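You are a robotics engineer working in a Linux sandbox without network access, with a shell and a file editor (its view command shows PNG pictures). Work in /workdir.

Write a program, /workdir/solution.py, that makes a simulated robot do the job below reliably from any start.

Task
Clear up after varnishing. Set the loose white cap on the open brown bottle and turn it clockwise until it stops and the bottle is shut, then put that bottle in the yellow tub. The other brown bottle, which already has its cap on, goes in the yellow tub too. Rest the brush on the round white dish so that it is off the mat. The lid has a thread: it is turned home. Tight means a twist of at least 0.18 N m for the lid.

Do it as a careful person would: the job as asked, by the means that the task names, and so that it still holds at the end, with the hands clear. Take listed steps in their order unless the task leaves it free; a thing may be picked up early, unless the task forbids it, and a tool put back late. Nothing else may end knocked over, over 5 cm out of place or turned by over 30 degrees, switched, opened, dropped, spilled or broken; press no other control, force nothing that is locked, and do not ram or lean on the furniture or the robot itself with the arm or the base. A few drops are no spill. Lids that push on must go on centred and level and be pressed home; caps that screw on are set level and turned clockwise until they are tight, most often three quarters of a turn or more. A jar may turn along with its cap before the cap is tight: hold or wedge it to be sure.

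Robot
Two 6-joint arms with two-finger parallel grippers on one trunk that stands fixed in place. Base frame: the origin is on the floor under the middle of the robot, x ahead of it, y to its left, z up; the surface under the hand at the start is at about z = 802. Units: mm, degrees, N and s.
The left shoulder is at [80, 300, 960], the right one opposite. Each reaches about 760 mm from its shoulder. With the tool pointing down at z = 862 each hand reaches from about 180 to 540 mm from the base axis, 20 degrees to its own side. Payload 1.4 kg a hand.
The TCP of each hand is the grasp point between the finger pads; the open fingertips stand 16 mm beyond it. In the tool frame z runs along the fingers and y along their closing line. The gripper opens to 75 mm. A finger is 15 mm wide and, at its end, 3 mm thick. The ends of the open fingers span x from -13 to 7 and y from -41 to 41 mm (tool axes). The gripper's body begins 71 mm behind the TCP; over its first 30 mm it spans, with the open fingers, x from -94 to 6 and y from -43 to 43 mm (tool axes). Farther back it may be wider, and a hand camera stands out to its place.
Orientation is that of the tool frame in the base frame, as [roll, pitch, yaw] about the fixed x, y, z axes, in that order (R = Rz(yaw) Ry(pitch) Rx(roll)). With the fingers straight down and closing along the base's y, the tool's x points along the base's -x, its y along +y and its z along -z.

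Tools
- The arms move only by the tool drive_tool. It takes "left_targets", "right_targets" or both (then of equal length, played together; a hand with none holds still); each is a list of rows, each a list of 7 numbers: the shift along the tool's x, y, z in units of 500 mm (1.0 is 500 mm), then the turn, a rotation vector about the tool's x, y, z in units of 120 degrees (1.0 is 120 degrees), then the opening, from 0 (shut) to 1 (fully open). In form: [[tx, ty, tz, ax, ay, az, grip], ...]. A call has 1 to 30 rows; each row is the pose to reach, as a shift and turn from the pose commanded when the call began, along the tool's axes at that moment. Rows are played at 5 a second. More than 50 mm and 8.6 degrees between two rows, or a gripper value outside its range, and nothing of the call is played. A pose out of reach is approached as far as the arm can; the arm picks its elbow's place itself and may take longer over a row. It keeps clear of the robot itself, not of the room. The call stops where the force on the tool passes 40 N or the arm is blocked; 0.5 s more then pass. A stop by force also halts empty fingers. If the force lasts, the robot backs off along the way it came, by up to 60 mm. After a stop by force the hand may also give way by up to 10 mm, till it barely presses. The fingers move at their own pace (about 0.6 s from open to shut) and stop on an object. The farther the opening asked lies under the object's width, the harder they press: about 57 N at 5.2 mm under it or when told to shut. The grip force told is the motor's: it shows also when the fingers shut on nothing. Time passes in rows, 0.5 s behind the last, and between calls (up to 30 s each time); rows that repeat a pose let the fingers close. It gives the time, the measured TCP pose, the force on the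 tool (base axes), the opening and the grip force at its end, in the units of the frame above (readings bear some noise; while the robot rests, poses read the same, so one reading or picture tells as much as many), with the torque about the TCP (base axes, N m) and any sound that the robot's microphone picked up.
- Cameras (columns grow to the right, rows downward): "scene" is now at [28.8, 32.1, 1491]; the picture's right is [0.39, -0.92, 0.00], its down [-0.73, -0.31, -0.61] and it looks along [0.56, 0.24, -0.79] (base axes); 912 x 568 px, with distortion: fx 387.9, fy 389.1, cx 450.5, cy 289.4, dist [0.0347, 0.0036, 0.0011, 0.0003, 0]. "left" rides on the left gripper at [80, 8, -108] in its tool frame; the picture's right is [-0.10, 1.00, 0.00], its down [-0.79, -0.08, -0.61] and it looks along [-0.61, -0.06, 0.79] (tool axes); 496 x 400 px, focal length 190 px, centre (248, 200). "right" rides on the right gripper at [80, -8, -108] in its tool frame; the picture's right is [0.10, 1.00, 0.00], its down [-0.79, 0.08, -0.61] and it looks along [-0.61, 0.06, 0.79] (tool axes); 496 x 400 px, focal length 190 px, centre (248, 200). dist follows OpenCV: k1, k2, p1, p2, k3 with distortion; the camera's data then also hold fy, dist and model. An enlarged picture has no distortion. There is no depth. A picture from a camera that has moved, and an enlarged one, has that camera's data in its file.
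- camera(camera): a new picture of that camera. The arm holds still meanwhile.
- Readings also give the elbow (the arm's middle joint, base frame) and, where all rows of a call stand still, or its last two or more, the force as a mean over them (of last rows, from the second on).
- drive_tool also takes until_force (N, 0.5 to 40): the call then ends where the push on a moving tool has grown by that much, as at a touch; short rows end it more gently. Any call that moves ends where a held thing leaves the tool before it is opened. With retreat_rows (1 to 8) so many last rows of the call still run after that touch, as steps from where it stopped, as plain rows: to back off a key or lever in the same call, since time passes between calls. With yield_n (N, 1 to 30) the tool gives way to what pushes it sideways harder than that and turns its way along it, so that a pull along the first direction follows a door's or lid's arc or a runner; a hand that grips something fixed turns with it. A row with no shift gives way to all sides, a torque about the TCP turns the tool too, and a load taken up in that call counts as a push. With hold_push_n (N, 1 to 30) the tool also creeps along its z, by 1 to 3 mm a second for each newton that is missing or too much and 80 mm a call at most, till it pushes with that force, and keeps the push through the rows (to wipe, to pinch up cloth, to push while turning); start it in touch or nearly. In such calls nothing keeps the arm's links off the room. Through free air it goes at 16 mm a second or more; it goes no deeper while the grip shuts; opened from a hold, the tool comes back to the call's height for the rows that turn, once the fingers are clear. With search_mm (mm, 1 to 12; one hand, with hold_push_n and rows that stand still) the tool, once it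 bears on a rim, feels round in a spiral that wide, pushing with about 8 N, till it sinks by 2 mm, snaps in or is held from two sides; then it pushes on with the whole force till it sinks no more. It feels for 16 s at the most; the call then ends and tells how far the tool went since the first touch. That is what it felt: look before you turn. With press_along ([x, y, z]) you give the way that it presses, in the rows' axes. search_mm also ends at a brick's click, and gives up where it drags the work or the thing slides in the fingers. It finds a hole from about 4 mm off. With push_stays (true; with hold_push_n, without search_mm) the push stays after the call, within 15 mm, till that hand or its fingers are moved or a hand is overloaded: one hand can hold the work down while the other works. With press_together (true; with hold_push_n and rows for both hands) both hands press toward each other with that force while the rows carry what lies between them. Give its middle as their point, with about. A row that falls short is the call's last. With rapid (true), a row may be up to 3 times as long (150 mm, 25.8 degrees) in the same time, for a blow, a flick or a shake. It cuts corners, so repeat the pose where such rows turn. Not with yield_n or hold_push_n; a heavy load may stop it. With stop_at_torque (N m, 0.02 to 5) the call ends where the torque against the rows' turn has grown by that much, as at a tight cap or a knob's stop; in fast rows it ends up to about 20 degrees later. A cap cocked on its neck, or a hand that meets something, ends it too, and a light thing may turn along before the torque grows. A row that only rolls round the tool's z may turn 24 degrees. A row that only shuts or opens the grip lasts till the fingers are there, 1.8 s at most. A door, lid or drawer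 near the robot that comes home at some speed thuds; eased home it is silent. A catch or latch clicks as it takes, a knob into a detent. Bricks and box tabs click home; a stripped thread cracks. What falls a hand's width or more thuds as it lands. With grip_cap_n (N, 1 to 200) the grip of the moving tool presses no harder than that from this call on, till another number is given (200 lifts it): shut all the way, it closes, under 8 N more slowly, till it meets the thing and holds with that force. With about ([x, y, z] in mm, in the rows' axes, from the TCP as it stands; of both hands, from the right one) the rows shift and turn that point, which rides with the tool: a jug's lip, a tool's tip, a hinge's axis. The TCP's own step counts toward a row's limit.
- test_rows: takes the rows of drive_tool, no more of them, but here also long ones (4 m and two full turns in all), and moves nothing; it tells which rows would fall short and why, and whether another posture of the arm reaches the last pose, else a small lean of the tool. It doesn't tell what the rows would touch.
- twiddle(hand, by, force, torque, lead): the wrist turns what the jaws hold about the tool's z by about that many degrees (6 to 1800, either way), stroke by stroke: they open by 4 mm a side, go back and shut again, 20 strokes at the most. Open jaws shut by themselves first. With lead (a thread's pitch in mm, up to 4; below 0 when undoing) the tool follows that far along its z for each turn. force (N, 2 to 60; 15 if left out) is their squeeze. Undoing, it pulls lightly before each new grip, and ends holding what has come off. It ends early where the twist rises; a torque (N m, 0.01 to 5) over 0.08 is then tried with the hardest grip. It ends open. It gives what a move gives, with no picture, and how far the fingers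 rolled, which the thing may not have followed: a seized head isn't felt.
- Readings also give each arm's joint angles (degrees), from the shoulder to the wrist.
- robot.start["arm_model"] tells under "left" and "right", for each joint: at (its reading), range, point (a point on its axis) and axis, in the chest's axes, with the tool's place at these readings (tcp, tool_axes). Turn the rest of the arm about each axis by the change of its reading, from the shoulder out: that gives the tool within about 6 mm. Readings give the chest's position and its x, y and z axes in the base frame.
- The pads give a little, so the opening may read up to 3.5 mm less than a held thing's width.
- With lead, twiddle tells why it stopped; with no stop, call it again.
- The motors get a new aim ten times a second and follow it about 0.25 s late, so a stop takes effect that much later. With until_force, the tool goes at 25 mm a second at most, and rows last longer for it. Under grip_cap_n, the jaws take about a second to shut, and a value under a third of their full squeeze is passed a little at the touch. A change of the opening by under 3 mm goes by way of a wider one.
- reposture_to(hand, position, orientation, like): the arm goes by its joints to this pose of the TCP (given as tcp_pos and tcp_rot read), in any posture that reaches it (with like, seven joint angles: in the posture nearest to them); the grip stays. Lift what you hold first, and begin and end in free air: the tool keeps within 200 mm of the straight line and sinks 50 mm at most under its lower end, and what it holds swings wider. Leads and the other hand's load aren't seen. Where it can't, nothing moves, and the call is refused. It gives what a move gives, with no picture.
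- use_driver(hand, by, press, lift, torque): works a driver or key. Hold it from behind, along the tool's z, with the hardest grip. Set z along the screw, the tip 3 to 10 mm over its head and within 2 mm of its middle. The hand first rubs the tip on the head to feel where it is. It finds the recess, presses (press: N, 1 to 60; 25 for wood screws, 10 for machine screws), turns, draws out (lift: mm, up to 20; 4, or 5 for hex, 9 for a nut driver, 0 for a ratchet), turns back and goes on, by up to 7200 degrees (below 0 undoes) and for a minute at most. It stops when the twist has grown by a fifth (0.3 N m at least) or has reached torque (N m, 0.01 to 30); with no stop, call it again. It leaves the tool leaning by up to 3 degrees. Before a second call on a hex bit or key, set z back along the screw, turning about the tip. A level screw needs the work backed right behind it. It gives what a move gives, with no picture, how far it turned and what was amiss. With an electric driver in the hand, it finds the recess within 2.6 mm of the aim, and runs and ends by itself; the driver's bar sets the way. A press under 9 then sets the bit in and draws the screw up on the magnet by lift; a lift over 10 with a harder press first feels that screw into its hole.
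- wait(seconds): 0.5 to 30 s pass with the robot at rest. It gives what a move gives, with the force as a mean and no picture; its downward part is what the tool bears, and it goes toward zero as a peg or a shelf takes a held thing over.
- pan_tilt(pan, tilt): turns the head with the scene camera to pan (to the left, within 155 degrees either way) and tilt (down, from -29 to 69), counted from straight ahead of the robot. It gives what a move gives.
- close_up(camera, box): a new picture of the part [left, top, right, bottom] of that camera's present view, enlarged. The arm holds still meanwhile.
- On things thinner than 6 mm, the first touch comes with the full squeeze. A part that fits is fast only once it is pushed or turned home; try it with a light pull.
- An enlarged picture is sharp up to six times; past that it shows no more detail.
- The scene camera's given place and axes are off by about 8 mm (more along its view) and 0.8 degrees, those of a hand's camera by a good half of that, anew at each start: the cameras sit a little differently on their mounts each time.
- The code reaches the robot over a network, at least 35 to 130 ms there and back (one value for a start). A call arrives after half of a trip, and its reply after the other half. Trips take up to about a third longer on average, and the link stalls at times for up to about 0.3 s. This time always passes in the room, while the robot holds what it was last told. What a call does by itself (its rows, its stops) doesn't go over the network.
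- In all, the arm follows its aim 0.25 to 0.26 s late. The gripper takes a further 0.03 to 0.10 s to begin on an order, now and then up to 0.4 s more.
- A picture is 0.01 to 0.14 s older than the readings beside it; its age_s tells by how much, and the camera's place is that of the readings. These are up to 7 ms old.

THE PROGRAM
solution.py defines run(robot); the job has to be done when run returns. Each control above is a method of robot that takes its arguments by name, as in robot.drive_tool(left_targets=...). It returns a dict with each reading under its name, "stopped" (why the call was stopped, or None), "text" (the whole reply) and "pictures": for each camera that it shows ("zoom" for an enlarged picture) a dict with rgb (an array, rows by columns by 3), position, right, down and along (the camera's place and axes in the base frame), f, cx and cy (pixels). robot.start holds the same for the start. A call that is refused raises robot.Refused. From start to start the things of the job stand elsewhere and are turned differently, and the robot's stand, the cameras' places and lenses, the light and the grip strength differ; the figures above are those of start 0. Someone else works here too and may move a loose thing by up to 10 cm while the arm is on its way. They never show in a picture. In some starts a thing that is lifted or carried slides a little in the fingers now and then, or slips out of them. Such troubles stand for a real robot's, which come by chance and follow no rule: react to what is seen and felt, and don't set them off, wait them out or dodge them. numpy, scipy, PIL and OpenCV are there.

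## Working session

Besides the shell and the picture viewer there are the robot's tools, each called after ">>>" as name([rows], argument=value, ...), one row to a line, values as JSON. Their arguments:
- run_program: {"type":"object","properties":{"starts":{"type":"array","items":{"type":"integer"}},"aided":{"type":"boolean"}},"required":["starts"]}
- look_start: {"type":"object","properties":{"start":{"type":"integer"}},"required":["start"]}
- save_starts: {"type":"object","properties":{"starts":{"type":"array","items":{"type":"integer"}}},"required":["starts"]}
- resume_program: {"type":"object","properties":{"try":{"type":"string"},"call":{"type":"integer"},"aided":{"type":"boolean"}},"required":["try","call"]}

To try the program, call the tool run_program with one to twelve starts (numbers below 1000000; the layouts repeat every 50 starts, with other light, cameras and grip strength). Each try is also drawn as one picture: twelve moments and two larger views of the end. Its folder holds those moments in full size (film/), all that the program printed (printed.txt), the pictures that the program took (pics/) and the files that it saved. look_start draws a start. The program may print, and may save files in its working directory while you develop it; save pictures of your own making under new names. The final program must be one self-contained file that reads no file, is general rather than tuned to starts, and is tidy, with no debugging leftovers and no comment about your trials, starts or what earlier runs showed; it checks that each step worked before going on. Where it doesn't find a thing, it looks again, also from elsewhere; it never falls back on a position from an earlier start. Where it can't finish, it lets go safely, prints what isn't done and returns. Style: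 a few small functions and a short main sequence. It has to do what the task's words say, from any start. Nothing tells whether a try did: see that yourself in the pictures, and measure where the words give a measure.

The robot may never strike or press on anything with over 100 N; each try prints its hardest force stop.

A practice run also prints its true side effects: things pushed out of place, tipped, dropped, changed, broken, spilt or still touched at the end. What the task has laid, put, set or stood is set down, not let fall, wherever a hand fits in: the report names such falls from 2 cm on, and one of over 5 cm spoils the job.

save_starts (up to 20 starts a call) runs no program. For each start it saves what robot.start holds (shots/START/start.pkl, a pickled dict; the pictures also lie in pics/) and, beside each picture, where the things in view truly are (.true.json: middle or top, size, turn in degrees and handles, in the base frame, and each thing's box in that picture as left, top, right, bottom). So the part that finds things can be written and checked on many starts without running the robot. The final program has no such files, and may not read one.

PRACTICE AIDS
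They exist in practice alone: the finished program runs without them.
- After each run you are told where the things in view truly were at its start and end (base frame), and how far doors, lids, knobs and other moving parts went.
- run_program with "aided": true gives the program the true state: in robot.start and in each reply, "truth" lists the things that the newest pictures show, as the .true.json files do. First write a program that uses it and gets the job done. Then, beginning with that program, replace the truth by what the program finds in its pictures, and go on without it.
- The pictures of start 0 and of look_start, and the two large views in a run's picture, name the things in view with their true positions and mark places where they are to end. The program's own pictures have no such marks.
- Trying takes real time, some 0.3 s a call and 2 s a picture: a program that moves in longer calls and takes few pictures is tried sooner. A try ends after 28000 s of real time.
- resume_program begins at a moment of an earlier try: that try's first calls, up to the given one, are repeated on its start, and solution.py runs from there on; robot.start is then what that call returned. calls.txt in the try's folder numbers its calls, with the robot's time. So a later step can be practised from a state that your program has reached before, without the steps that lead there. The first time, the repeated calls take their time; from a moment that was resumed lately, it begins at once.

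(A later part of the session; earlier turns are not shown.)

View /workdir/v/t.png

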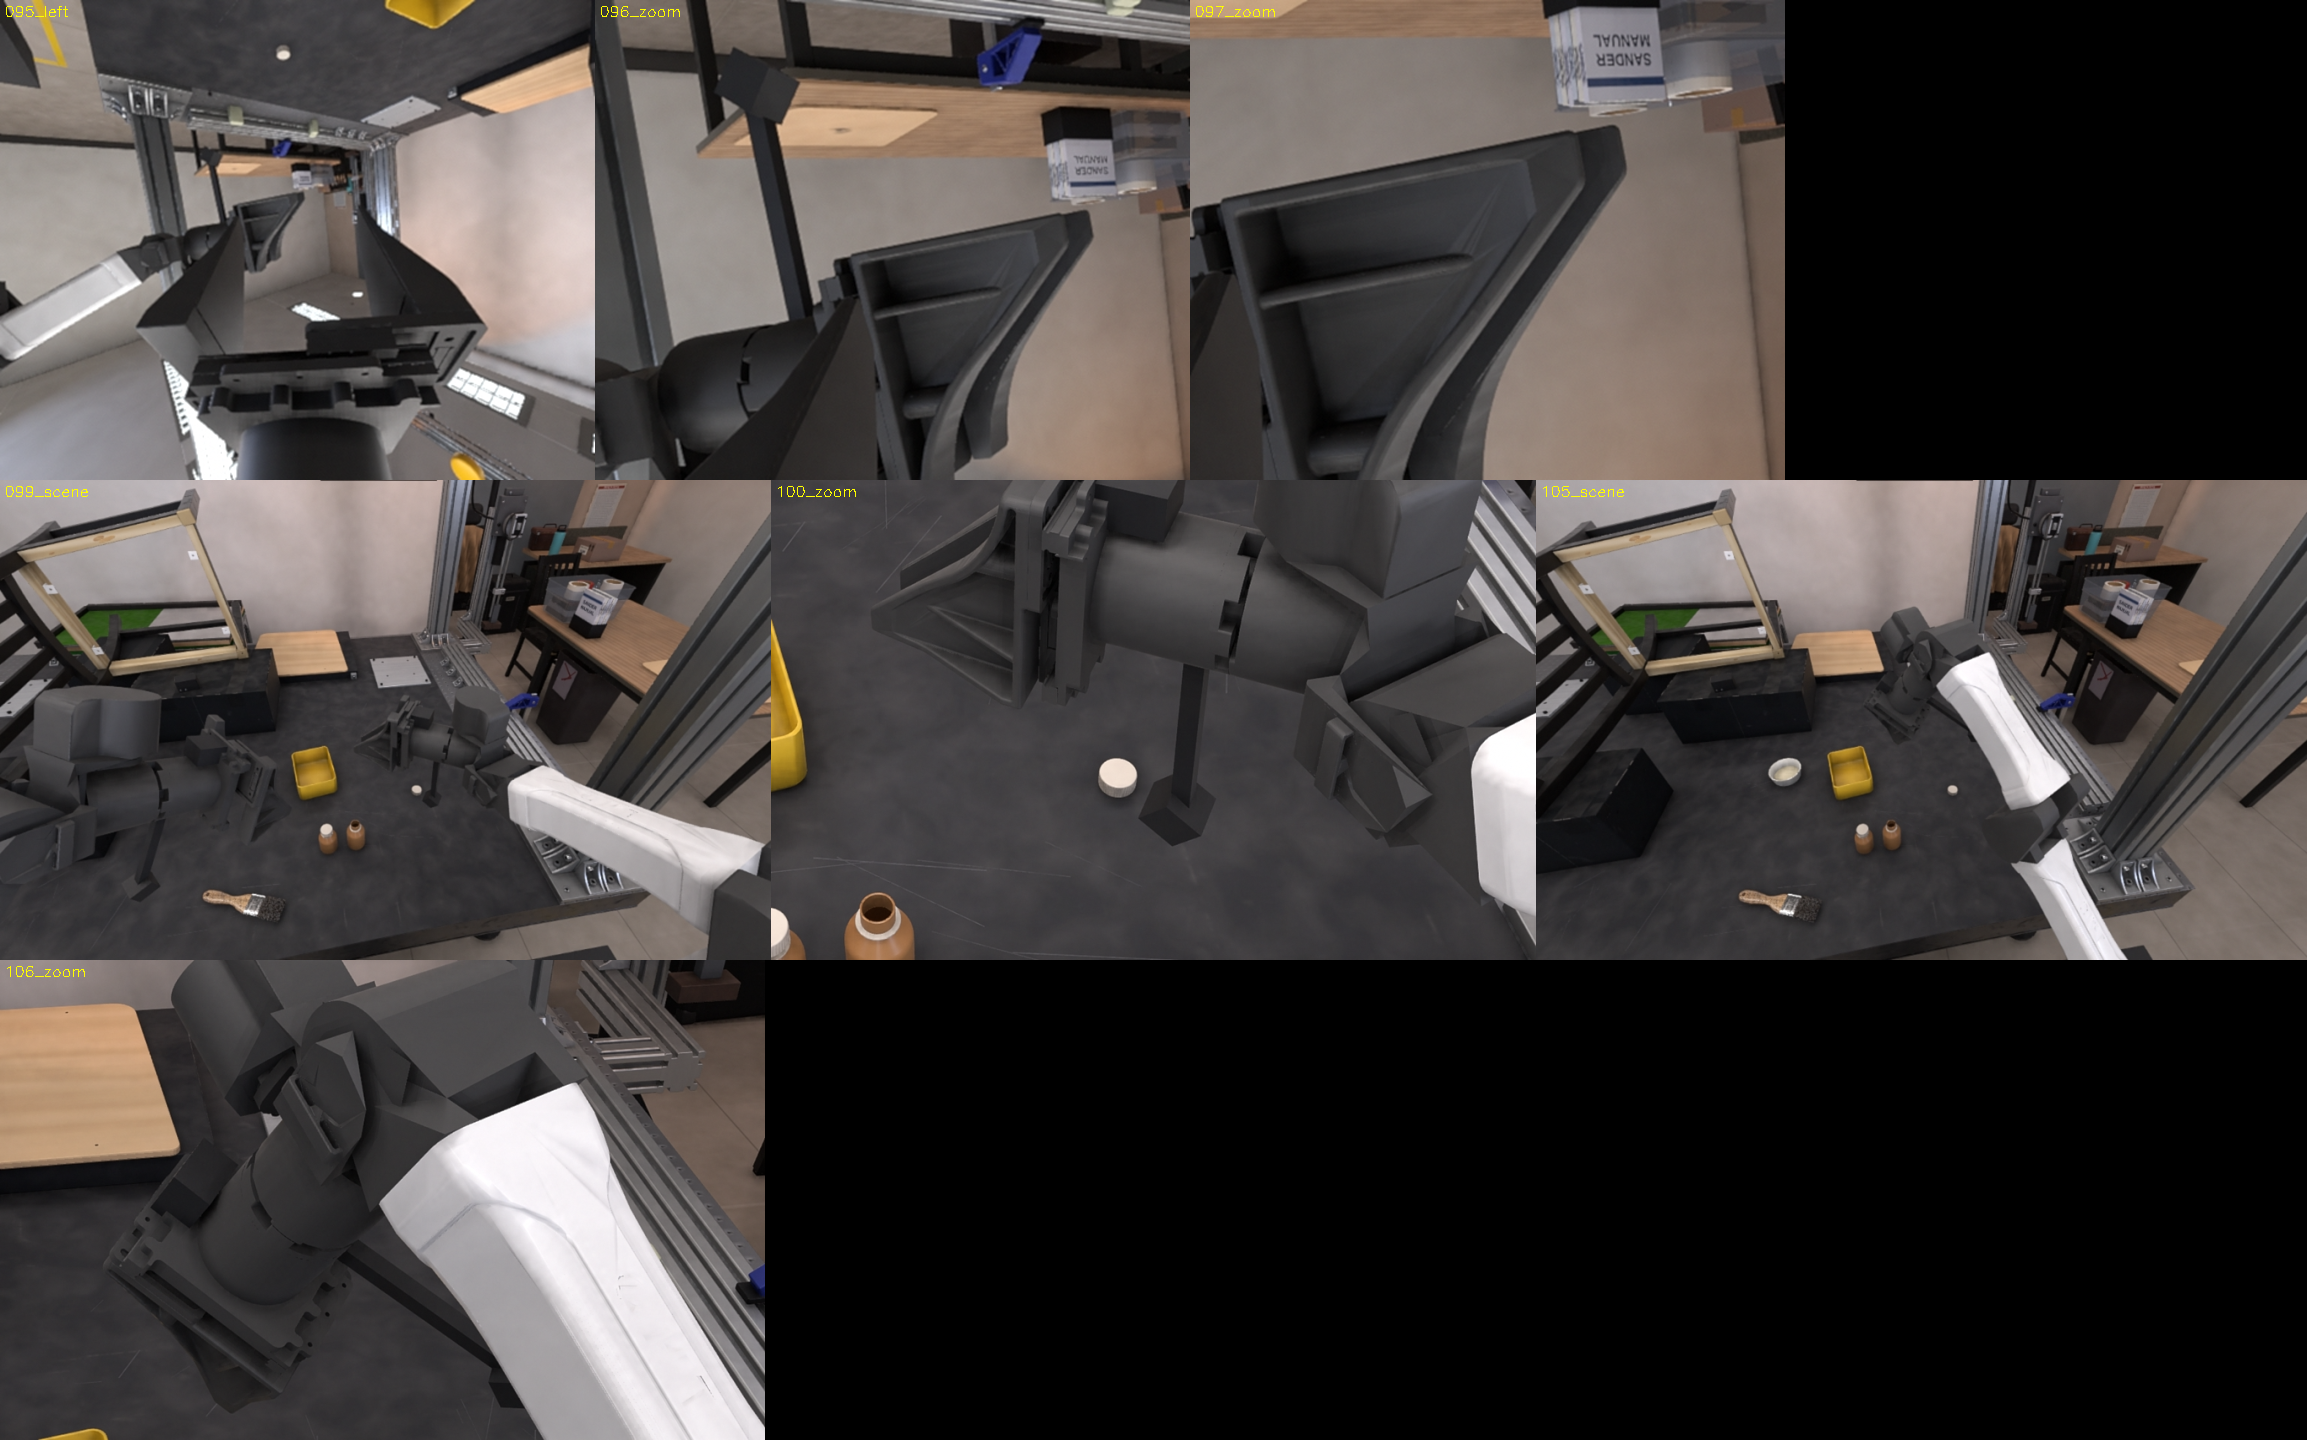

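```bash
cd /workdir && ls && wc -l src/*.py exp/*.py && cat src/a_geometry.py src/b_vision.py
```

```text
__pycache__
build.sh
dev.py
exp
lib0.py
mont.py
off.py
pics
runs
shots
solution.py
src
start0
summ.py
summ2.py
t1.py
t10.py
t11.py
t12.py
t13.py
t14.py
t15.py
t16.py
t2.py
t3.py
t4.py
t5.py
t6.py
t7.py
t8.py
t9.py
v
vis0.py
  100 src/a_geometry.py
  254 src/b_vision.py
  195 src/c_robot.py
  124 src/d_sensing.py
   45 exp/e1.py
   34 exp/e2.py
   19 exp/e3.py
   31 exp/e4.py
   51 exp/head.py
  853 total
"""Clear up after varnishing: cap the open bottle, put both bottles in the tub, rest the brush on the dish.

Lengths are in mm and angles in degrees. A frame is a 4 x 4 matrix in the base frame. A hand's pose is
[x, y, z, heading, tilt]: its closing line is level, and its fingers lean by tilt toward the heading.
"""
import itertools

import cv2
import numpy as np
from numpy.linalg import inv, norm
from scipy.optimize import least_squares
from scipy.spatial.transform import Rotation

TABLE = 801.0


class Trouble(Exception):
    """A step did not work."""


# ---------------------------------------------------------------- frames

def shift(x, y=0.0, z=0.0):
    frame = np.eye(4)
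    frame[:3, 3] = x, y, z
    return frame


def turn(axis, angle):
    c, s = np.cos(np.radians(angle)), np.sin(np.radians(angle))
    i, j = {'x': (1, 2), 'y': (2, 0), 'z': (0, 1)}[axis]
    frame = np.eye(4)
    frame[i, i], frame[i, j], frame[j, i], frame[j, j] = c, -s, s, c
    return frame


def nudge(change):
    """The frame of a shift (first three numbers) and a rotation vector (last three)."""
    frame = shift(*change[:3])
    frame[:3, :3] = cv2.Rodrigues(np.radians(change[3:]))[0]
    return frame


def as_change(frame):
    return np.r_[frame[:3, 3], Rotation.from_matrix(frame[:3, :3]).as_rotvec(degrees=True)]


def apply(frame, points):
    return np.asarray(points) @ frame[:3, :3].T + frame[:3, 3]


def bearing(vector):
    return np.degrees(np.arctan2(vector[1], vector[0]))


def wrap(angle):
    return (angle + 180) % 360 - 180


def tool_frame(pose):
    return shift(*pose[:3]) @ turn('z', pose[3]) @ turn('y', 180 - pose[4])


def tool_pose(frame):
    heading = wrap(bearing(frame[:, 1]) - 90)
    fingers = (turn('z', -heading) @ frame)[:, 2]
    return np.array([*frame[:3, 3], heading, bearing([-fingers[2], fingers[0]])])


# ---------------------------------------------------------------- the arm's geometry

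SHOULDER, UPPER_ARM, FOREARM, WRIST, HAND = 20.0, 264.0, 252.2, 73.9, (44.0, 0.0, 166.4)
JOINT_LOW = np.array([-145, -85, 3, -72, -86, -116])
JOINT_HIGH = np.array([145, 115, 159, 100, 86, 116])
JOINT_AXES = 'zyyyxz'
LINKS = [shift(SHOULDER), shift(0, 0, UPPER_ARM), shift(0, 0, FOREARM), shift(0, 0, WRIST), np.eye(4), shift(*HAND)]


def chain(base, joints):
    """The frames of the six joints and of the tool."""
    frames = [base]
    for axis, angle, link in zip(JOINT_AXES, joints, LINKS):
        frames.append(frames[-1] @ turn(axis, angle) @ link)
    return frames


def solve_joints(base, tool):
    """Joint angles for a tool frame; out of reach, the elbow comes out straight."""
    wrist = apply(tool, np.negative(HAND)) - base[:3, 3]
    swing = bearing(wrist)
    axes = turn('z', -swing) @ tool
    pitch = np.arctan2(axes[0, 2], axes[2, 2]) % (2 * np.pi)
    out = np.hypot(*wrist[:2]) - SHOULDER - WRIST * np.sin(pitch)
    up = wrist[2] - WRIST * np.cos(pitch)
    elbow = np.arccos(np.clip((out ** 2 + up ** 2 - UPPER_ARM ** 2 - FOREARM ** 2) / (2 * UPPER_ARM * FOREARM), -1, 1))
    lift = np.arctan2(out, up) - np.arctan2(FOREARM * np.sin(elbow), UPPER_ARM + FOREARM * np.cos(elbow))
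    rest = [lift, elbow, pitch - lift - elbow, -np.arcsin(axes[1, 2]), np.arctan2(axes[1, 0], axes[1, 1])]
    return np.array([swing, *np.degrees(rest)])


# ---------------------------------------------------------------- the things, as convex coloured parts

def lathe(*rings, core=(0.0, 0.0)):
    """Points of a solid given by (height, radius) rings, drawn round a rectangle of half-sizes core."""
    angles = (np.arange(48) + 0.5) * np.pi / 24
    circle = np.c_[np.cos(angles), np.sin(angles)]
    return np.vstack([np.c_[circle * radius + np.sign(circle) * core, np.full(48, height)] for height, radius in rings])


def slab(*stations):
    """Points of a flat piece given by (x, half-width) stations."""
    return np.array([(x, side * half, z) for x, half in stations for side in (-1, 1) for z in (4.0, 9.0)])


def bottle_body(shoulder):
    return lathe((0, 18), (2, 19.9), (shoulder, 19.9), (shoulder + 3, 19.4), (shoulder + 6, 18.3), (shoulder + 15, 11.5))


def cap_body(foot):
    return lathe((foot, 12.9), (foot + 10, 12.9), (foot + 11, 12))


SHAPES = {
    'open bottle': [('brown', bottle_body(48)), ('white', lathe((64, 13.2), (65.3, 13.2))),
                    ('brown', lathe((65.3, 10.3), (76, 10.3)))],
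    'capped bottle': [('brown', bottle_body(48)), ('white', cap_body(68))],
    'other bottle': [('brown', bottle_body(41)), ('white', cap_body(61))],
    'cap': [('white', cap_body(0))],
    'tub': [('yellow', lathe((0, 5), (4.5, 12.1), (55, 12.8), core=(52, 37)))],
    'dish': [('white', lathe((0, 34), (4, 37), (28, 42), (29, 41)))],
    'brush': [('wood', slab((-85, 2), (-81, 7), (-72, 10), (-62, 11), (-50, 10), (-22, 7))),
              ('wood', slab((-22, 7), (-2, 14.5), (10, 17)))],
}
BULKS = {'open bottle': (0, 0, 20, 76), 'capped bottle': (0, 0, 20, 79), 'other bottle': (0, 0, 20, 72),
         'cap': (0, 0, 13, 11), 'tub': (52, 37, 13, 55), 'dish': (0, 0, 42, 29), 'brush': (75, 9, 10, 13)}
HEADINGS = {'tub': range(0, 180, 15), 'brush': range(0, 360, 12)}
CONTRAST = {'brown': (1, 0, -1), 'wood': (1, 0, -0.6), 'yellow': (0, 1, -1), 'white': (0, 0, 0.5)}


def distance(points, name, frame):
    """About how far the points lie outside the thing."""
    long, wide, radius, height = BULKS[name]
    local = apply(inv(frame), points)
    aside = norm(np.maximum(np.abs(local[..., :2]) - (long, wide), 0), axis=-1) - radius
    return np.maximum(aside, np.abs(local[..., 2] - height / 2) - height / 2)


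def has_colour(colour, rgb):
    """Which of the values, given in units of the mat's grey, are of that colour."""
    r, g, b = np.moveaxis(rgb, -1, 0)
    if colour == 'white':
        return (b > 1.6) & (r < 1.35 * b)
    if colour == 'wood':
        return (r > 1.13 * b) & (r - b > 0.2) & (g < 1.8 * b)
    if colour == 'yellow':
        return (g > 2.3 * b) & (r < 1.45 * g) & (g - b > 0.3)
    return (r > 1.35 * b) & (r - b > 0.2) & (r > 1.12 * g) & ((g < 2.3 * b) | (r > 1.45 * g))


# ---------------------------------------------------------------- pictures

def camera_frame(picture):
    frame = shift(*picture['position'])
    frame[:3, :3] = np.c_[picture['right'], picture['down'], picture['along']]
    return frame


class View:
    """An undistorted picture in units of the mat's grey, with the camera that took it."""

    def __init__(self, picture, eye):
        self.eye, self.given = eye, camera_frame(picture)
        self.frame = eye.true_frame(self.given)
        self.f = np.array([picture['f'], picture.get('fy', picture['f'])])
        self.centre = np.array([picture['cx'], picture['cy']]) - 0.5
        image = np.asarray(picture['rgb'], np.float32)
        if 'dist' in picture:
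            lens = np.array([[self.f[0], 0, self.centre[0]], [0, self.f[1], self.centre[1]], [0, 0, 1]])
            image = cv2.undistort(image, lens, np.array(picture['dist'], float))
        self.size = np.array(image.shape[1::-1])
        image = cv2.GaussianBlur(image, (0, 0), 0.6)
        self.image = image / self.mat_grey(image)
        self.masks = {colour: has_colour(colour, self.image).astype(np.float32) for colour in CONTRAST}

    def mat_grey(self, image):
        pixels = np.mgrid[0:self.size[0]:4, 0:self.size[1]:4].reshape(2, -1).T
        values = image[pixels[:, 1], pixels[:, 0]] + 0.5
        plain = values.max(1) < 1.4 * values.min(1)
        on_mat = plain & in_work_area(self.on_level(pixels, TABLE))
        values = values[on_mat] if on_mat.sum() > 100 else values
        return np.median(values[values[:, 1] < 2.2 * np.percentile(values[:, 1], 35)], axis=0)

    def project(self, points, frame=None):
        local = apply(inv(self.frame if frame is None else frame), points)
        return local[..., :2] / np.maximum(local[..., 2:], 1.0) * self.f + self.centre

    def on_level(self, pixels, z):
        """Where the rays through these pixels meet the level z."""
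        rays = np.insert((pixels - self.centre) / self.f, 2, 1, axis=-1) @ self.frame[:3, :3].T
        return self.frame[:3, 3] + rays * ((z - self.frame[2, 3]) / np.minimum(rays[..., 2:], -1e-3))

    def sample(self, pixels):
        return cv2.remap(self.image, pixels.astype(np.float32), None, cv2.INTER_LINEAR, borderMode=cv2.BORDER_REPLICATE)

    def holds(self, pixels, margin=0):
        return np.all((pixels >= margin) & (pixels < self.size - margin), axis=-1)

    def scale(self, point):
        """Pixels per mm at that point."""
        return self.f[0] / max(apply(inv(self.frame), point)[2], 30.0)


def in_work_area(points):
    return (points[..., 0] > 190) & (points[..., 0] < 900) & (np.abs(points[..., 1]) < 570)


def skin(name, frame):
    return apply(frame, np.vstack([part for _, part in SHAPES[name]]))


def middle(name, frame):
    points = skin(name, np.eye(4))
    return apply(frame, (points.min(0) + points.max(0)) / 2)


def outlines(view, name, frame):
    """For each part its colour, and the corners of its outline in the thing's frame and in the picture."""
    found = []
    for colour, points in SHAPES[name]:
        pixels = view.project(apply(frame, points))
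        hull = cv2.convexHull(pixels.astype(np.float32), returnPoints=False).ravel()
        found.append((colour, points[hull], pixels[hull]))
    return found


def match(view, name, frame, reach=0):
    """How well the thing fits the picture (1 at best), and its frame after the best slide of up to reach pixels."""
    parts = outlines(view, name, frame)
    centre = middle(name, frame)
    band = max(2, int(5 * view.scale(centre)))
    corners = np.vstack([pixels for _, _, pixels in parts])
    low = np.floor(corners.min(0)).astype(int) - band
    size = np.ceil(corners.max(0)).astype(int) + band - low
    if np.any(size > 2 * view.size):
        return -1.0, frame
    colours = sorted({colour for colour, _, _ in parts})
    drawn = np.zeros(size[::-1], np.uint8)
    for colour, _, pixels in parts:
        cv2.fillConvexPoly(drawn, np.round((pixels - low) * 16).astype(np.int32), colours.index(colour) + 1, shift=4)
    around = (cv2.dilate(drawn, np.ones((2 * band - 1,) * 2, np.uint8)) > 0) & (drawn == 0)
    window = shift(*(reach - low))[:2, [0, 1, 3]]
    scores = 0
    for index, colour in enumerate(colours, 1):
        mask = cv2.warpAffine(view.masks[colour], window, tuple(size + 2 * reach), flags=cv2.INTER_NEAREST)
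        wanted = np.where(drawn == index, 1.0, np.where(around | (drawn > 0), -0.6, 0.0)).astype(np.float32)
        scores = scores + cv2.matchTemplate(mask, wanted, cv2.TM_CCORR)
    _, best, _, place = cv2.minMaxLoc(scores)
    if reach:
        frame = shift(*view.on_level(view.project(centre) + place - reach, centre[2]) - centre) @ frame
    return best / np.count_nonzero(drawn), frame


def find_edges(view, name, frame, reach):
    """Points of the outline with their normals and the edges within reach mm; and what share has an edge."""
    parts = outlines(view, name, frame)
    reach = max(2.5, reach * view.scale(middle(name, frame)))
    steps = np.arange(-reach - 2, reach + 2.1, 0.5)
    found, count = [], 0
    for index, (colour, points, pixels) in enumerate(parts):
        sides = np.roll(pixels, -1, 0) - pixels
        ends = np.cumsum(norm(sides, axis=1))
        along = (np.arange(48) + 0.5) / 48 * ends[-1]
        k = np.searchsorted(ends, along)
        part = 1 - ((ends[k] - along) / norm(sides[k], axis=1))[:, None]
        points = points[k] + part * (np.roll(points, -1, 0)[k] - points[k])
        pixels = view.project(apply(frame, points))
        normals = sides[k][:, ::-1] * (1, -1) / norm(sides[k], axis=1)[:, None]
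        line = view.sample(pixels[:, None] + steps[:, None] * normals[:, None])
        level = line @ CONTRAST[colour]
        drop = (level[:, 2:-6] + level[:, 3:-5] - level[:, 5:-3] - level[:, 6:-2]) / 2
        inside = has_colour(colour, line[:, :-8]) | has_colour(colour, line[:, 1:-7])
        peak = (drop * inside * (1 - 0.4 * (steps[4:-4] / reach) ** 2)).argmax(1).clip(1, drop.shape[1] - 2)
        before, top, after = (drop[np.arange(48), peak + d] for d in (-1, 0, 1))
        offset = steps[4 + peak] + 0.25 * (before - after) / np.minimum(before - 2 * top + after, -1e-6)
        shown = view.holds(pixels, 3)
        for _, _, cover in parts[index + 1:]:
            shown &= [cv2.pointPolygonTest(cover.astype(np.float32), tuple(pixel), True) < -1 for pixel in pixels]
        good = shown & (top > 0.08) & (top >= np.maximum(before, after)) & inside[np.arange(48), peak]
        found.append(np.c_[points, normals, pixels + offset[:, None] * normals][good])
        count += shown.sum()
    return np.vstack(found), sum(map(len, found)) / max(count, 1)


def edge_gaps(view, edges, frame, camera=None):
    """How far, in pixels, the thing's outline lies outside the edges that were found."""
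    return np.sum((view.project(apply(frame, edges[:, :3]), camera) - edges[:, 5:]) * edges[:, 3:5], axis=1)


def refine(view, name, frame, freedom, reaches=(6, 2.5, 1.2)):
    """Fit the thing to the picture's edges; freedom says how far it may shift and turn about the base axes."""
    def moved(change):
        return shift(*centre) @ nudge(change * freedom) @ shift(*-centre) @ frame

    centre, change = middle(name, frame), np.zeros(6)
    for reach in reaches:
        edges, _ = find_edges(view, name, moved(change), reach)
        if len(edges) >= 8:
            noise = max(0.4, 0.15 * reach * view.scale(centre))
            change = least_squares(lambda c: np.r_[soften(edge_gaps(view, edges, moved(c)) / noise), c],
                                   change, max_nfev=12).x
    return moved(change)


def soften(errors):
    """Errors whose squares grow only slowly, so that stray edges count for little."""
    return np.sign(errors) * np.sqrt(np.log1p(errors ** 2))


def flat_freedom(name, height=3):
    return np.array([20, 20, height, 0, 0, 20 if name in HEADINGS else 0])


def quality(view, name, frame):
    """How well both the colours and the edges bear the thing out (1 at best)."""
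    return min(match(view, name, frame)[0], find_edges(view, name, frame, 1.5)[1])


def search(view, name):
    """The places on the mat where the picture shows something like the thing, as (score, frame), best first."""
    mask = cv2.morphologyEx(view.masks[SHAPES[name][0][0]], cv2.MORPH_CLOSE, np.ones((3, 3))).astype(np.uint8)
    _, _, stats, centres = cv2.connectedComponentsWithStats(mask)
    found = []
    for (_, _, width, height, area), pixel in zip(stats[1:], centres[1:]):
        poses = [turn('z', heading) for heading in HEADINGS.get(name, [0])]
        point = view.on_level(pixel, TABLE + middle(name, poses[0])[2])
        frames = [shift(*point - middle(name, pose)) @ pose for pose in poses]
        expected = sum(cv2.contourArea(p.astype(np.float32)) for _, _, p in outlines(view, name, frames[0]))
        if in_work_area(point) and 0.15 * expected < area < 12 * expected:
            _, frame = max((match(view, name, f, int(max(width, height) // 2)) for f in frames), key=lambda m: m[0])
            frame = refine(view, name, frame, flat_freedom(name))
            found.append((quality(view, name, frame), frame))
    return sorted(found, key=lambda m: -m[0])




def spot(view, name, frame, reach, freedom=None):
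    """The thing's frame as the view shows it within reach mm of the given one, or None."""
    centre = middle(name, frame)
    if not view.holds(view.project(centre), 5):
        return None
    _, frame = match(view, name, frame, int(reach * view.scale(centre)) + 1)
    frame = refine(view, name, frame, flat_freedom(name) if freedom is None else freedom)
    return frame if quality(view, name, frame) > 0.5 else None
```

```bash
cd /workdir && cat src/c_robot.py src/d_sensing.py
```

```text
# ---------------------------------------------------------------- what is known, and how well

class Belief:
    """A joint estimate (mean and covariance) of the robot's own errors and of the things' places."""

    def __init__(self):
        self.slots, self.mean, self.cov = {}, np.zeros(0), np.zeros((0, 0))

    def __getitem__(self, name):
        return self.mean[self.slots[name]]

    def assume(self, name, values, doubt):
        if name not in self.slots:
            self.slots[name] = len(self.mean) + np.arange(len(doubt))
            self.mean, self.cov = np.pad(self.mean, (0, len(doubt))), np.pad(self.cov, (0, len(doubt)))
        slots = self.slots[name]
        self.mean[slots] = values
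        self.cov[slots] = self.cov[:, slots] = 0
        self.cov[slots, slots] = np.square(doubt)

    def learn(self, names, misfit, limit=30):
        """Adjust the named estimates till misfit() is least, unless that would be too great a surprise."""
        def errors(change):
            self.mean = before + gain @ change
            return np.r_[misfit(), change]

        before, slots = self.mean, np.concatenate([self.slots[name] for name in names])
        gain = self.cov[:, slots] @ inv(np.linalg.cholesky(self.cov[np.ix_(slots, slots)])).T
        fit = least_squares(errors, np.zeros(len(slots)), method='lm', max_nfev=200)
        if 2 * fit.cost > limit:
            self.mean = before
            return False
        self.mean = before + gain @ fit.x
        self.cov = self.cov + gain @ (inv(fit.jac.T @ fit.jac) - np.eye(len(slots))) @ gain.T
        return True


# ---------------------------------------------------------------- the robot

class Eye:
    """A camera whose given place is corrected by what has been learnt of its errors."""

    def __init__(self, cell, name):
        self.cell, self.name = cell, name

    def look(self):
        return View(self.cell.call('camera', camera=self.name)['pictures'][self.name], self)

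    def zoom(self, view, points, room=1.5):
        """An enlarged picture of the points, which the plain view shows."""
        pixels = view.project(points)
        half = np.clip((room * np.ptp(pixels, axis=0) / view.size).max(), 1 / 6, 0.8) * view.size / 2
        centre = np.clip((pixels.min(0) + pixels.max(0)) / 2, half, view.size - half)
        box = np.round(np.r_[centre - half, centre + half]).astype(int).tolist()
        return View(self.cell.call('close_up', camera=self.name, box=box)['pictures']['zoom'], self)


class Head(Eye):
    def __init__(self, cell):
        super().__init__(cell, 'scene')
        cell.belief.assume('scene', 0, [8, 6, 6, 0.6, 0.6, 0.6])

    def true_frame(self, given):
        pan, tilt = self.cell.now['head pan, tilt']
        mount = shift(*given[:3, 3]) @ turn('z', pan) @ turn('y', tilt)
        return mount @ nudge(self.cell.belief['scene']) @ inv(mount) @ given


FRICTION = np.array([0.2, 0.75, 0.5, 0.33, 0.18, 0.33])
STIFFNESS = np.radians([80, 80, 80, 10, 10, 10])
SAG = np.array([0.0, 0.5, 0.8])
HAND_CAMERA = shift(80, 0, -108)


class Arm(Eye):
    """An arm that is told true poses: it allows for its joints' offsets, sag and friction."""

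    def __init__(self, cell, side):
        super().__init__(cell, side)
        self.sign = 1 if side == 'left' else -1
        self.base = shift(60, 300 * self.sign, 960)
        self.sent, self.opening = self.read_frame(), 1.0
        self.friction, self.bias, self.slack = FRICTION, np.zeros(6), np.zeros(6)
        cell.belief.assume(side, 0, [0.5, 1.5, 1.5, 2, 2, 2.3, 0.3, 0.4, 0.3, 4, 4, 4, 0.4, 0.4, 0.4])

    def read(self, what):
        return np.array(self.cell.now[f'{self.name}_{what}'])

    def read_frame(self):
        frame = shift(*self.read('tcp_pos'))
        frame[:3, :3] = Rotation.from_euler('xyz', self.read('tcp_rot'), degrees=True).as_matrix()
        return frame

    def joints(self):
        return solve_joints(self.base, self.read_frame())

    def joint_errors(self, joints):
        errors = self.cell.belief[self.name]
        return errors[:6] + np.r_[0, (SAG + errors[6:9]) * np.sin(np.radians(np.cumsum(joints[1:4]))), 0, 0]

    def frame(self):
        """Where the tool truly is."""
        joints = self.joints()
        return chain(self.base, joints + self.joint_errors(joints))[-1]

    def pose(self):
        return tool_pose(self.frame())

    def true_frame(self, given):
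        mount = HAND_CAMERA @ nudge(self.cell.belief[self.name][9:]) @ inv(HAND_CAMERA)
        return self.frame() @ mount @ inv(self.read_frame()) @ given

    def joints_for(self, frame):
        """The joint readings at which the tool truly has that frame."""
        joints = solve_joints(self.base, frame)
        return joints - self.joint_errors(joints - self.joint_errors(joints))

    def polar(self, pose):
        """A pose as [radius, swing, z, heading against the swing, tilt] about the shoulder."""
        away = pose[:2] - self.base[:2, 3]
        return np.array([norm(away), bearing(away), pose[2], wrap(pose[3] - bearing(away)), pose[4]])

    def unpolar(self, polar):
        place = apply(self.base @ turn('z', polar[1]), [polar[0], 0, 0])
        return np.array([*place[:2], polar[2], polar[1] + polar[3], polar[4]])

    def give(self, joints, force):
        """How far the aim must lie beyond these joint angles for the tool to push with that force."""
        frames = chain(self.base, joints)
        torques = [frame[:3, 'xyz'.index(axis)] @ np.cross(frames[-1][:3, 3] - frame[:3, 3], force) / 1000
                   for axis, frame in zip(JOINT_AXES, frames)]
        return torques / STIFFNESS

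    def send(self, frames, **options):
        rows = [[*(as_change(inv(self.sent) @ f) / np.repeat([500, 120], 3)).tolist(), self.opening] for f in frames]
        stopped = self.cell.call('drive_tool', **{self.name + '_targets': rows}, **options)['stopped']
        self.sent = self.read_frame() if stopped else frames[-1]
        if stopped:
            raise Trouble(f'the {self.name} arm was stopped: {stopped}')

    def play(self, aims, step):
        """Drive through these joint aims by up to step mm a row, starting and ending softly."""
        aims = np.array([solve_joints(self.base, self.sent), *np.clip(aims, JOINT_LOW, JOINT_HIGH)])
        frames = [chain(self.base, aim)[-1] for aim in aims]
        moves = [as_change(inv(a) @ b) for a, b in zip(frames, frames[1:])]
        way = np.cumsum([0] + [max(norm(move[:3]) / step, norm(move[3:]) / 7.5, 1e-6) for move in moves])
        calls = int(way[-1] / 14) + 1
        times = np.linspace(0, 1, int(1.9 * way[-1] / calls) + 5)[1:]
        for call in range(calls):
            marks = (call + times ** 3 * (10 - 15 * times + 6 * times ** 2)) * way[-1] / calls
            self.send([chain(self.base, aim)[-1] for aim in np.transpose([np.interp(marks, way, a) for a in aims.T])])

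    def go(self, *poses, step=45, push=0):
        """Move through the poses, each joint aimed ahead by its lag; push is a downward force to keep up."""
        corners = [self.polar(np.asarray(pose, float)) for pose in (self.pose(), *poses)]
        way = [self.unpolar(p) for a, b in zip(corners, corners[1:]) for p in np.linspace(a, b, 13)[1:]]
        joints = np.array([self.joints()] + [self.joints_for(tool_frame(pose)) for pose in way])
        aims = []
        for before, after in zip(joints, joints[1:]):
            self.slack = np.clip(self.slack + (after - before) / 0.05, -1, 1)
            aims.append(after + self.bias + self.slack * self.friction + self.give(after, [0, 0, -push]))
        self.play(aims, step)

    def settle(self, pose, within=0.7):
        """Come slowly down on to the pose, anew if need be, and learn how far each joint lags."""
        for attempt in range(4):
            if attempt or self.pose()[2] < pose[2] + 4:
                self.go(self.unpolar(self.polar(pose) + (0, 0.3, 6, 0.5, 0)), step=15)
            self.go(pose, step=5)
            left = np.clip(self.joints_for(tool_frame(pose)) - self.joints(), -FRICTION, FRICTION)
            self.bias = np.clip(self.bias + 0.35 * left, -FRICTION, FRICTION)
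            self.friction = np.clip(self.friction + 0.45 * left * self.slack, FRICTION / 3, 2 * FRICTION)
            print('   miss', self.pose() - pose, 'left', left, 'slack', self.slack)
            if norm(self.pose()[:3] - pose[:3]) < within:
                break

    def grip(self, gap, **options):
        """Open or shut the fingers to that gap and return the gap that they keep."""
        self.opening = gap / 75
        self.send([self.sent] * 2, **options)
        return float(self.read('finger_gap'))


class Cell:
    """The robot, its latest readings and the frames of the things."""

    def __init__(self, robot):
        self.robot, self.now, self.belief, self.things = robot, robot.start, Belief(), {}
        self.head, self.arms = Head(self), [Arm(self, 'right'), Arm(self, 'left')]

    def call(self, tool, **arguments):
        reply = getattr(self.robot, tool)(**arguments)
        if 'head pan, tilt' in reply:
            self.now = reply
        return reply
# ---------------------------------------------------------------- finding the things

THINGS = ('tub', 'open bottle', 'other bottle', 'dish', 'brush', 'cap')


def standing(x, y, heading=0.0):
    return shift(x, y, TABLE) @ turn('z', heading)


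def explained(cell, view, name, frame):
    """Whether the line of sight to that frame passes through another thing."""
    pixel = view.project(middle(name, frame))
    sight = np.array([view.on_level(pixel, TABLE + height) for height in range(1, 80, 4)])
    return any(distance(sight, other, place).min() < 0 for other, place in cell.things.items() if other != name)


def find(cell, view, name):
    """Check the view's hints of the thing in enlarged pictures; return the best (picture, frame) or None."""
    hints = [frame for score, frame in search(view, name) if score > 0.15 and not explained(cell, view, name, frame)]
    best, found = 0.55, None
    for frame in hints[:4]:
        close = view.eye.zoom(view, skin(name, frame))
        frame = refine(close, name, match(close, name, frame, 10)[1], flat_freedom(name))
        score = quality(close, name, frame)
        if score > best:
            best, found = score, (close, frame)
        if best > 0.8:
            break
    return found


def learn_from(cell, view, name, frame):
    """Improve the estimates of the camera and of the thing from the thing's edges in the view."""
    def misfit():
        camera = view.eye.true_frame(view.given) @ nudge(cell.belief['jitter'])
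        return edge_gaps(view, edges, standing(*cell.belief[name]), camera) / noise

    edges, _ = find_edges(view, name, frame, 1.5)
    blur = 0.25 + 0.25 * view.scale(middle(name, frame))
    edges = edges[np.abs(edge_gaps(view, edges, frame)) < 2 * blur]
    noise = blur * np.sqrt(len(edges) / 8)
    if len(edges) < 15 or not cell.belief.learn([view.eye.name, name, 'jitter'], misfit):
        return False
    view.frame = view.eye.true_frame(view.given)
    cell.things.update({thing: standing(*cell.belief[thing]) for thing in cell.things})
    return True


def learn_all(cell, view):
    """Learn from each known thing in a hand's view; return how many served."""
    cell.belief.assume('jitter', 0, [0.6, 0.6, 0.6, 0.12, 0.12, 0.12])
    count = 0
    for name in list(cell.things):
        frame = spot(view, name, cell.things[name], 25 if count else 60, flat_freedom(name, 8))
        count += frame is not None and learn_from(cell, view, name, frame)
    return count


def survey(cell, view):
    """Add to the known things those that the view shows."""
    cell.belief.assume('jitter', 0, [0.3, 0.3, 0.3, 0.03, 0.03, 0.03])
    for name in THINGS:
        found = None if name in cell.things else find(cell, view, name)
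        if found:
            close, frame = found
            cell.things[name] = frame
            cell.belief.assume(name, [*frame[:2, 3], bearing(frame[:, 0])], [99, 99, 20 if name in HEADINGS else 0.01])
            learn_from(cell, close, name, frame)
            view.frame = close.frame


def fingertip(view, point):
    """The pixel of the black fingertip that stands against something pale near that point."""
    corner = np.round(view.project(point)).astype(int) - 45
    window = view.sample(np.moveaxis(np.mgrid[0:90, 0:110].T + corner, 0, 0)).mean(2)
    limit = window.min() + 0.3 * (np.median(window[:40]) - window.min())
    dark = cv2.morphologyEx((window <= limit).astype(np.uint8), cv2.MORPH_OPEN, np.ones((3, 3)))
    _, labels, stats, _ = cv2.connectedComponentsWithStats(dark)
    rows, columns = np.nonzero(labels == 1 + stats[1:, cv2.CC_STAT_AREA].argmax())
    return corner + (columns[rows < rows.min() + 3].mean(), rows.min() - 0.5)


def learn_fingertips(cell, arm):
    """Learn how the hand's camera sits from where it sees the open fingertips."""
    def misfit():
        return (view.project(apply(arm.frame(), tips), arm.true_frame(view.given)) - seen).ravel() / 0.7

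    view = View(cell.call('close_up', camera=arm.name, box=[168, 120, 328, 249])['pictures']['zoom'], arm)
    tips = np.array([[5.0, side * (arm.read('finger_gap') / 2 + 1.1), 16] for side in (-1, 1)])
    seen = np.array([fingertip(view, tip) for tip in apply(arm.frame(), tips)])
    return cell.belief.learn([arm.name], misfit, 16)


# ---------------------------------------------------------------- getting to know the robot

PARKED = (170, -55, 980, 0, 0)
WALL_VIEWS = [(330, 8, 1130, 0, 78), (330, 8, 1130, 10, 78), (330, 8, 1130, -10, 72)]
MAT_VIEWS = [(260, 32, 1020, 0, 20), (400, 18, 980, 60, 10), (400, 50, 980, -60, 10), (480, 30, 960, 0, 40)]


def inward(arm, polar):
    """A pose given about the shoulder, with its angles counted toward the robot's middle."""
    return arm.unpolar(np.multiply(polar, [1, -arm.sign, 1, -arm.sign, 1]))


def park(arm):
    """Draw the hand up and back to the shoulder; the left one also swings out of the head's sight."""
    radius, swing, z, heading, tilt = arm.polar(arm.pose())
    way = [(radius, swing, max(z, 940), heading, tilt), (170, swing, 980, heading, 0),
           (170, 55 if arm.name == 'left' else 0, 980, 0, 0)]
    arm.go(*map(arm.unpolar, way))


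def calibrate(cell, arm):
    arm.go(inward(arm, (170, 8, 1000, 0, 0)))
    for polar in WALL_VIEWS:
        arm.go(inward(arm, polar))
        if learn_fingertips(cell, arm):
            break
    for polar in MAT_VIEWS:
        arm.go(inward(arm, polar))
        view = arm.look()
        print('learned', arm.name, learn_all(cell, view))
        survey(cell, view)
```

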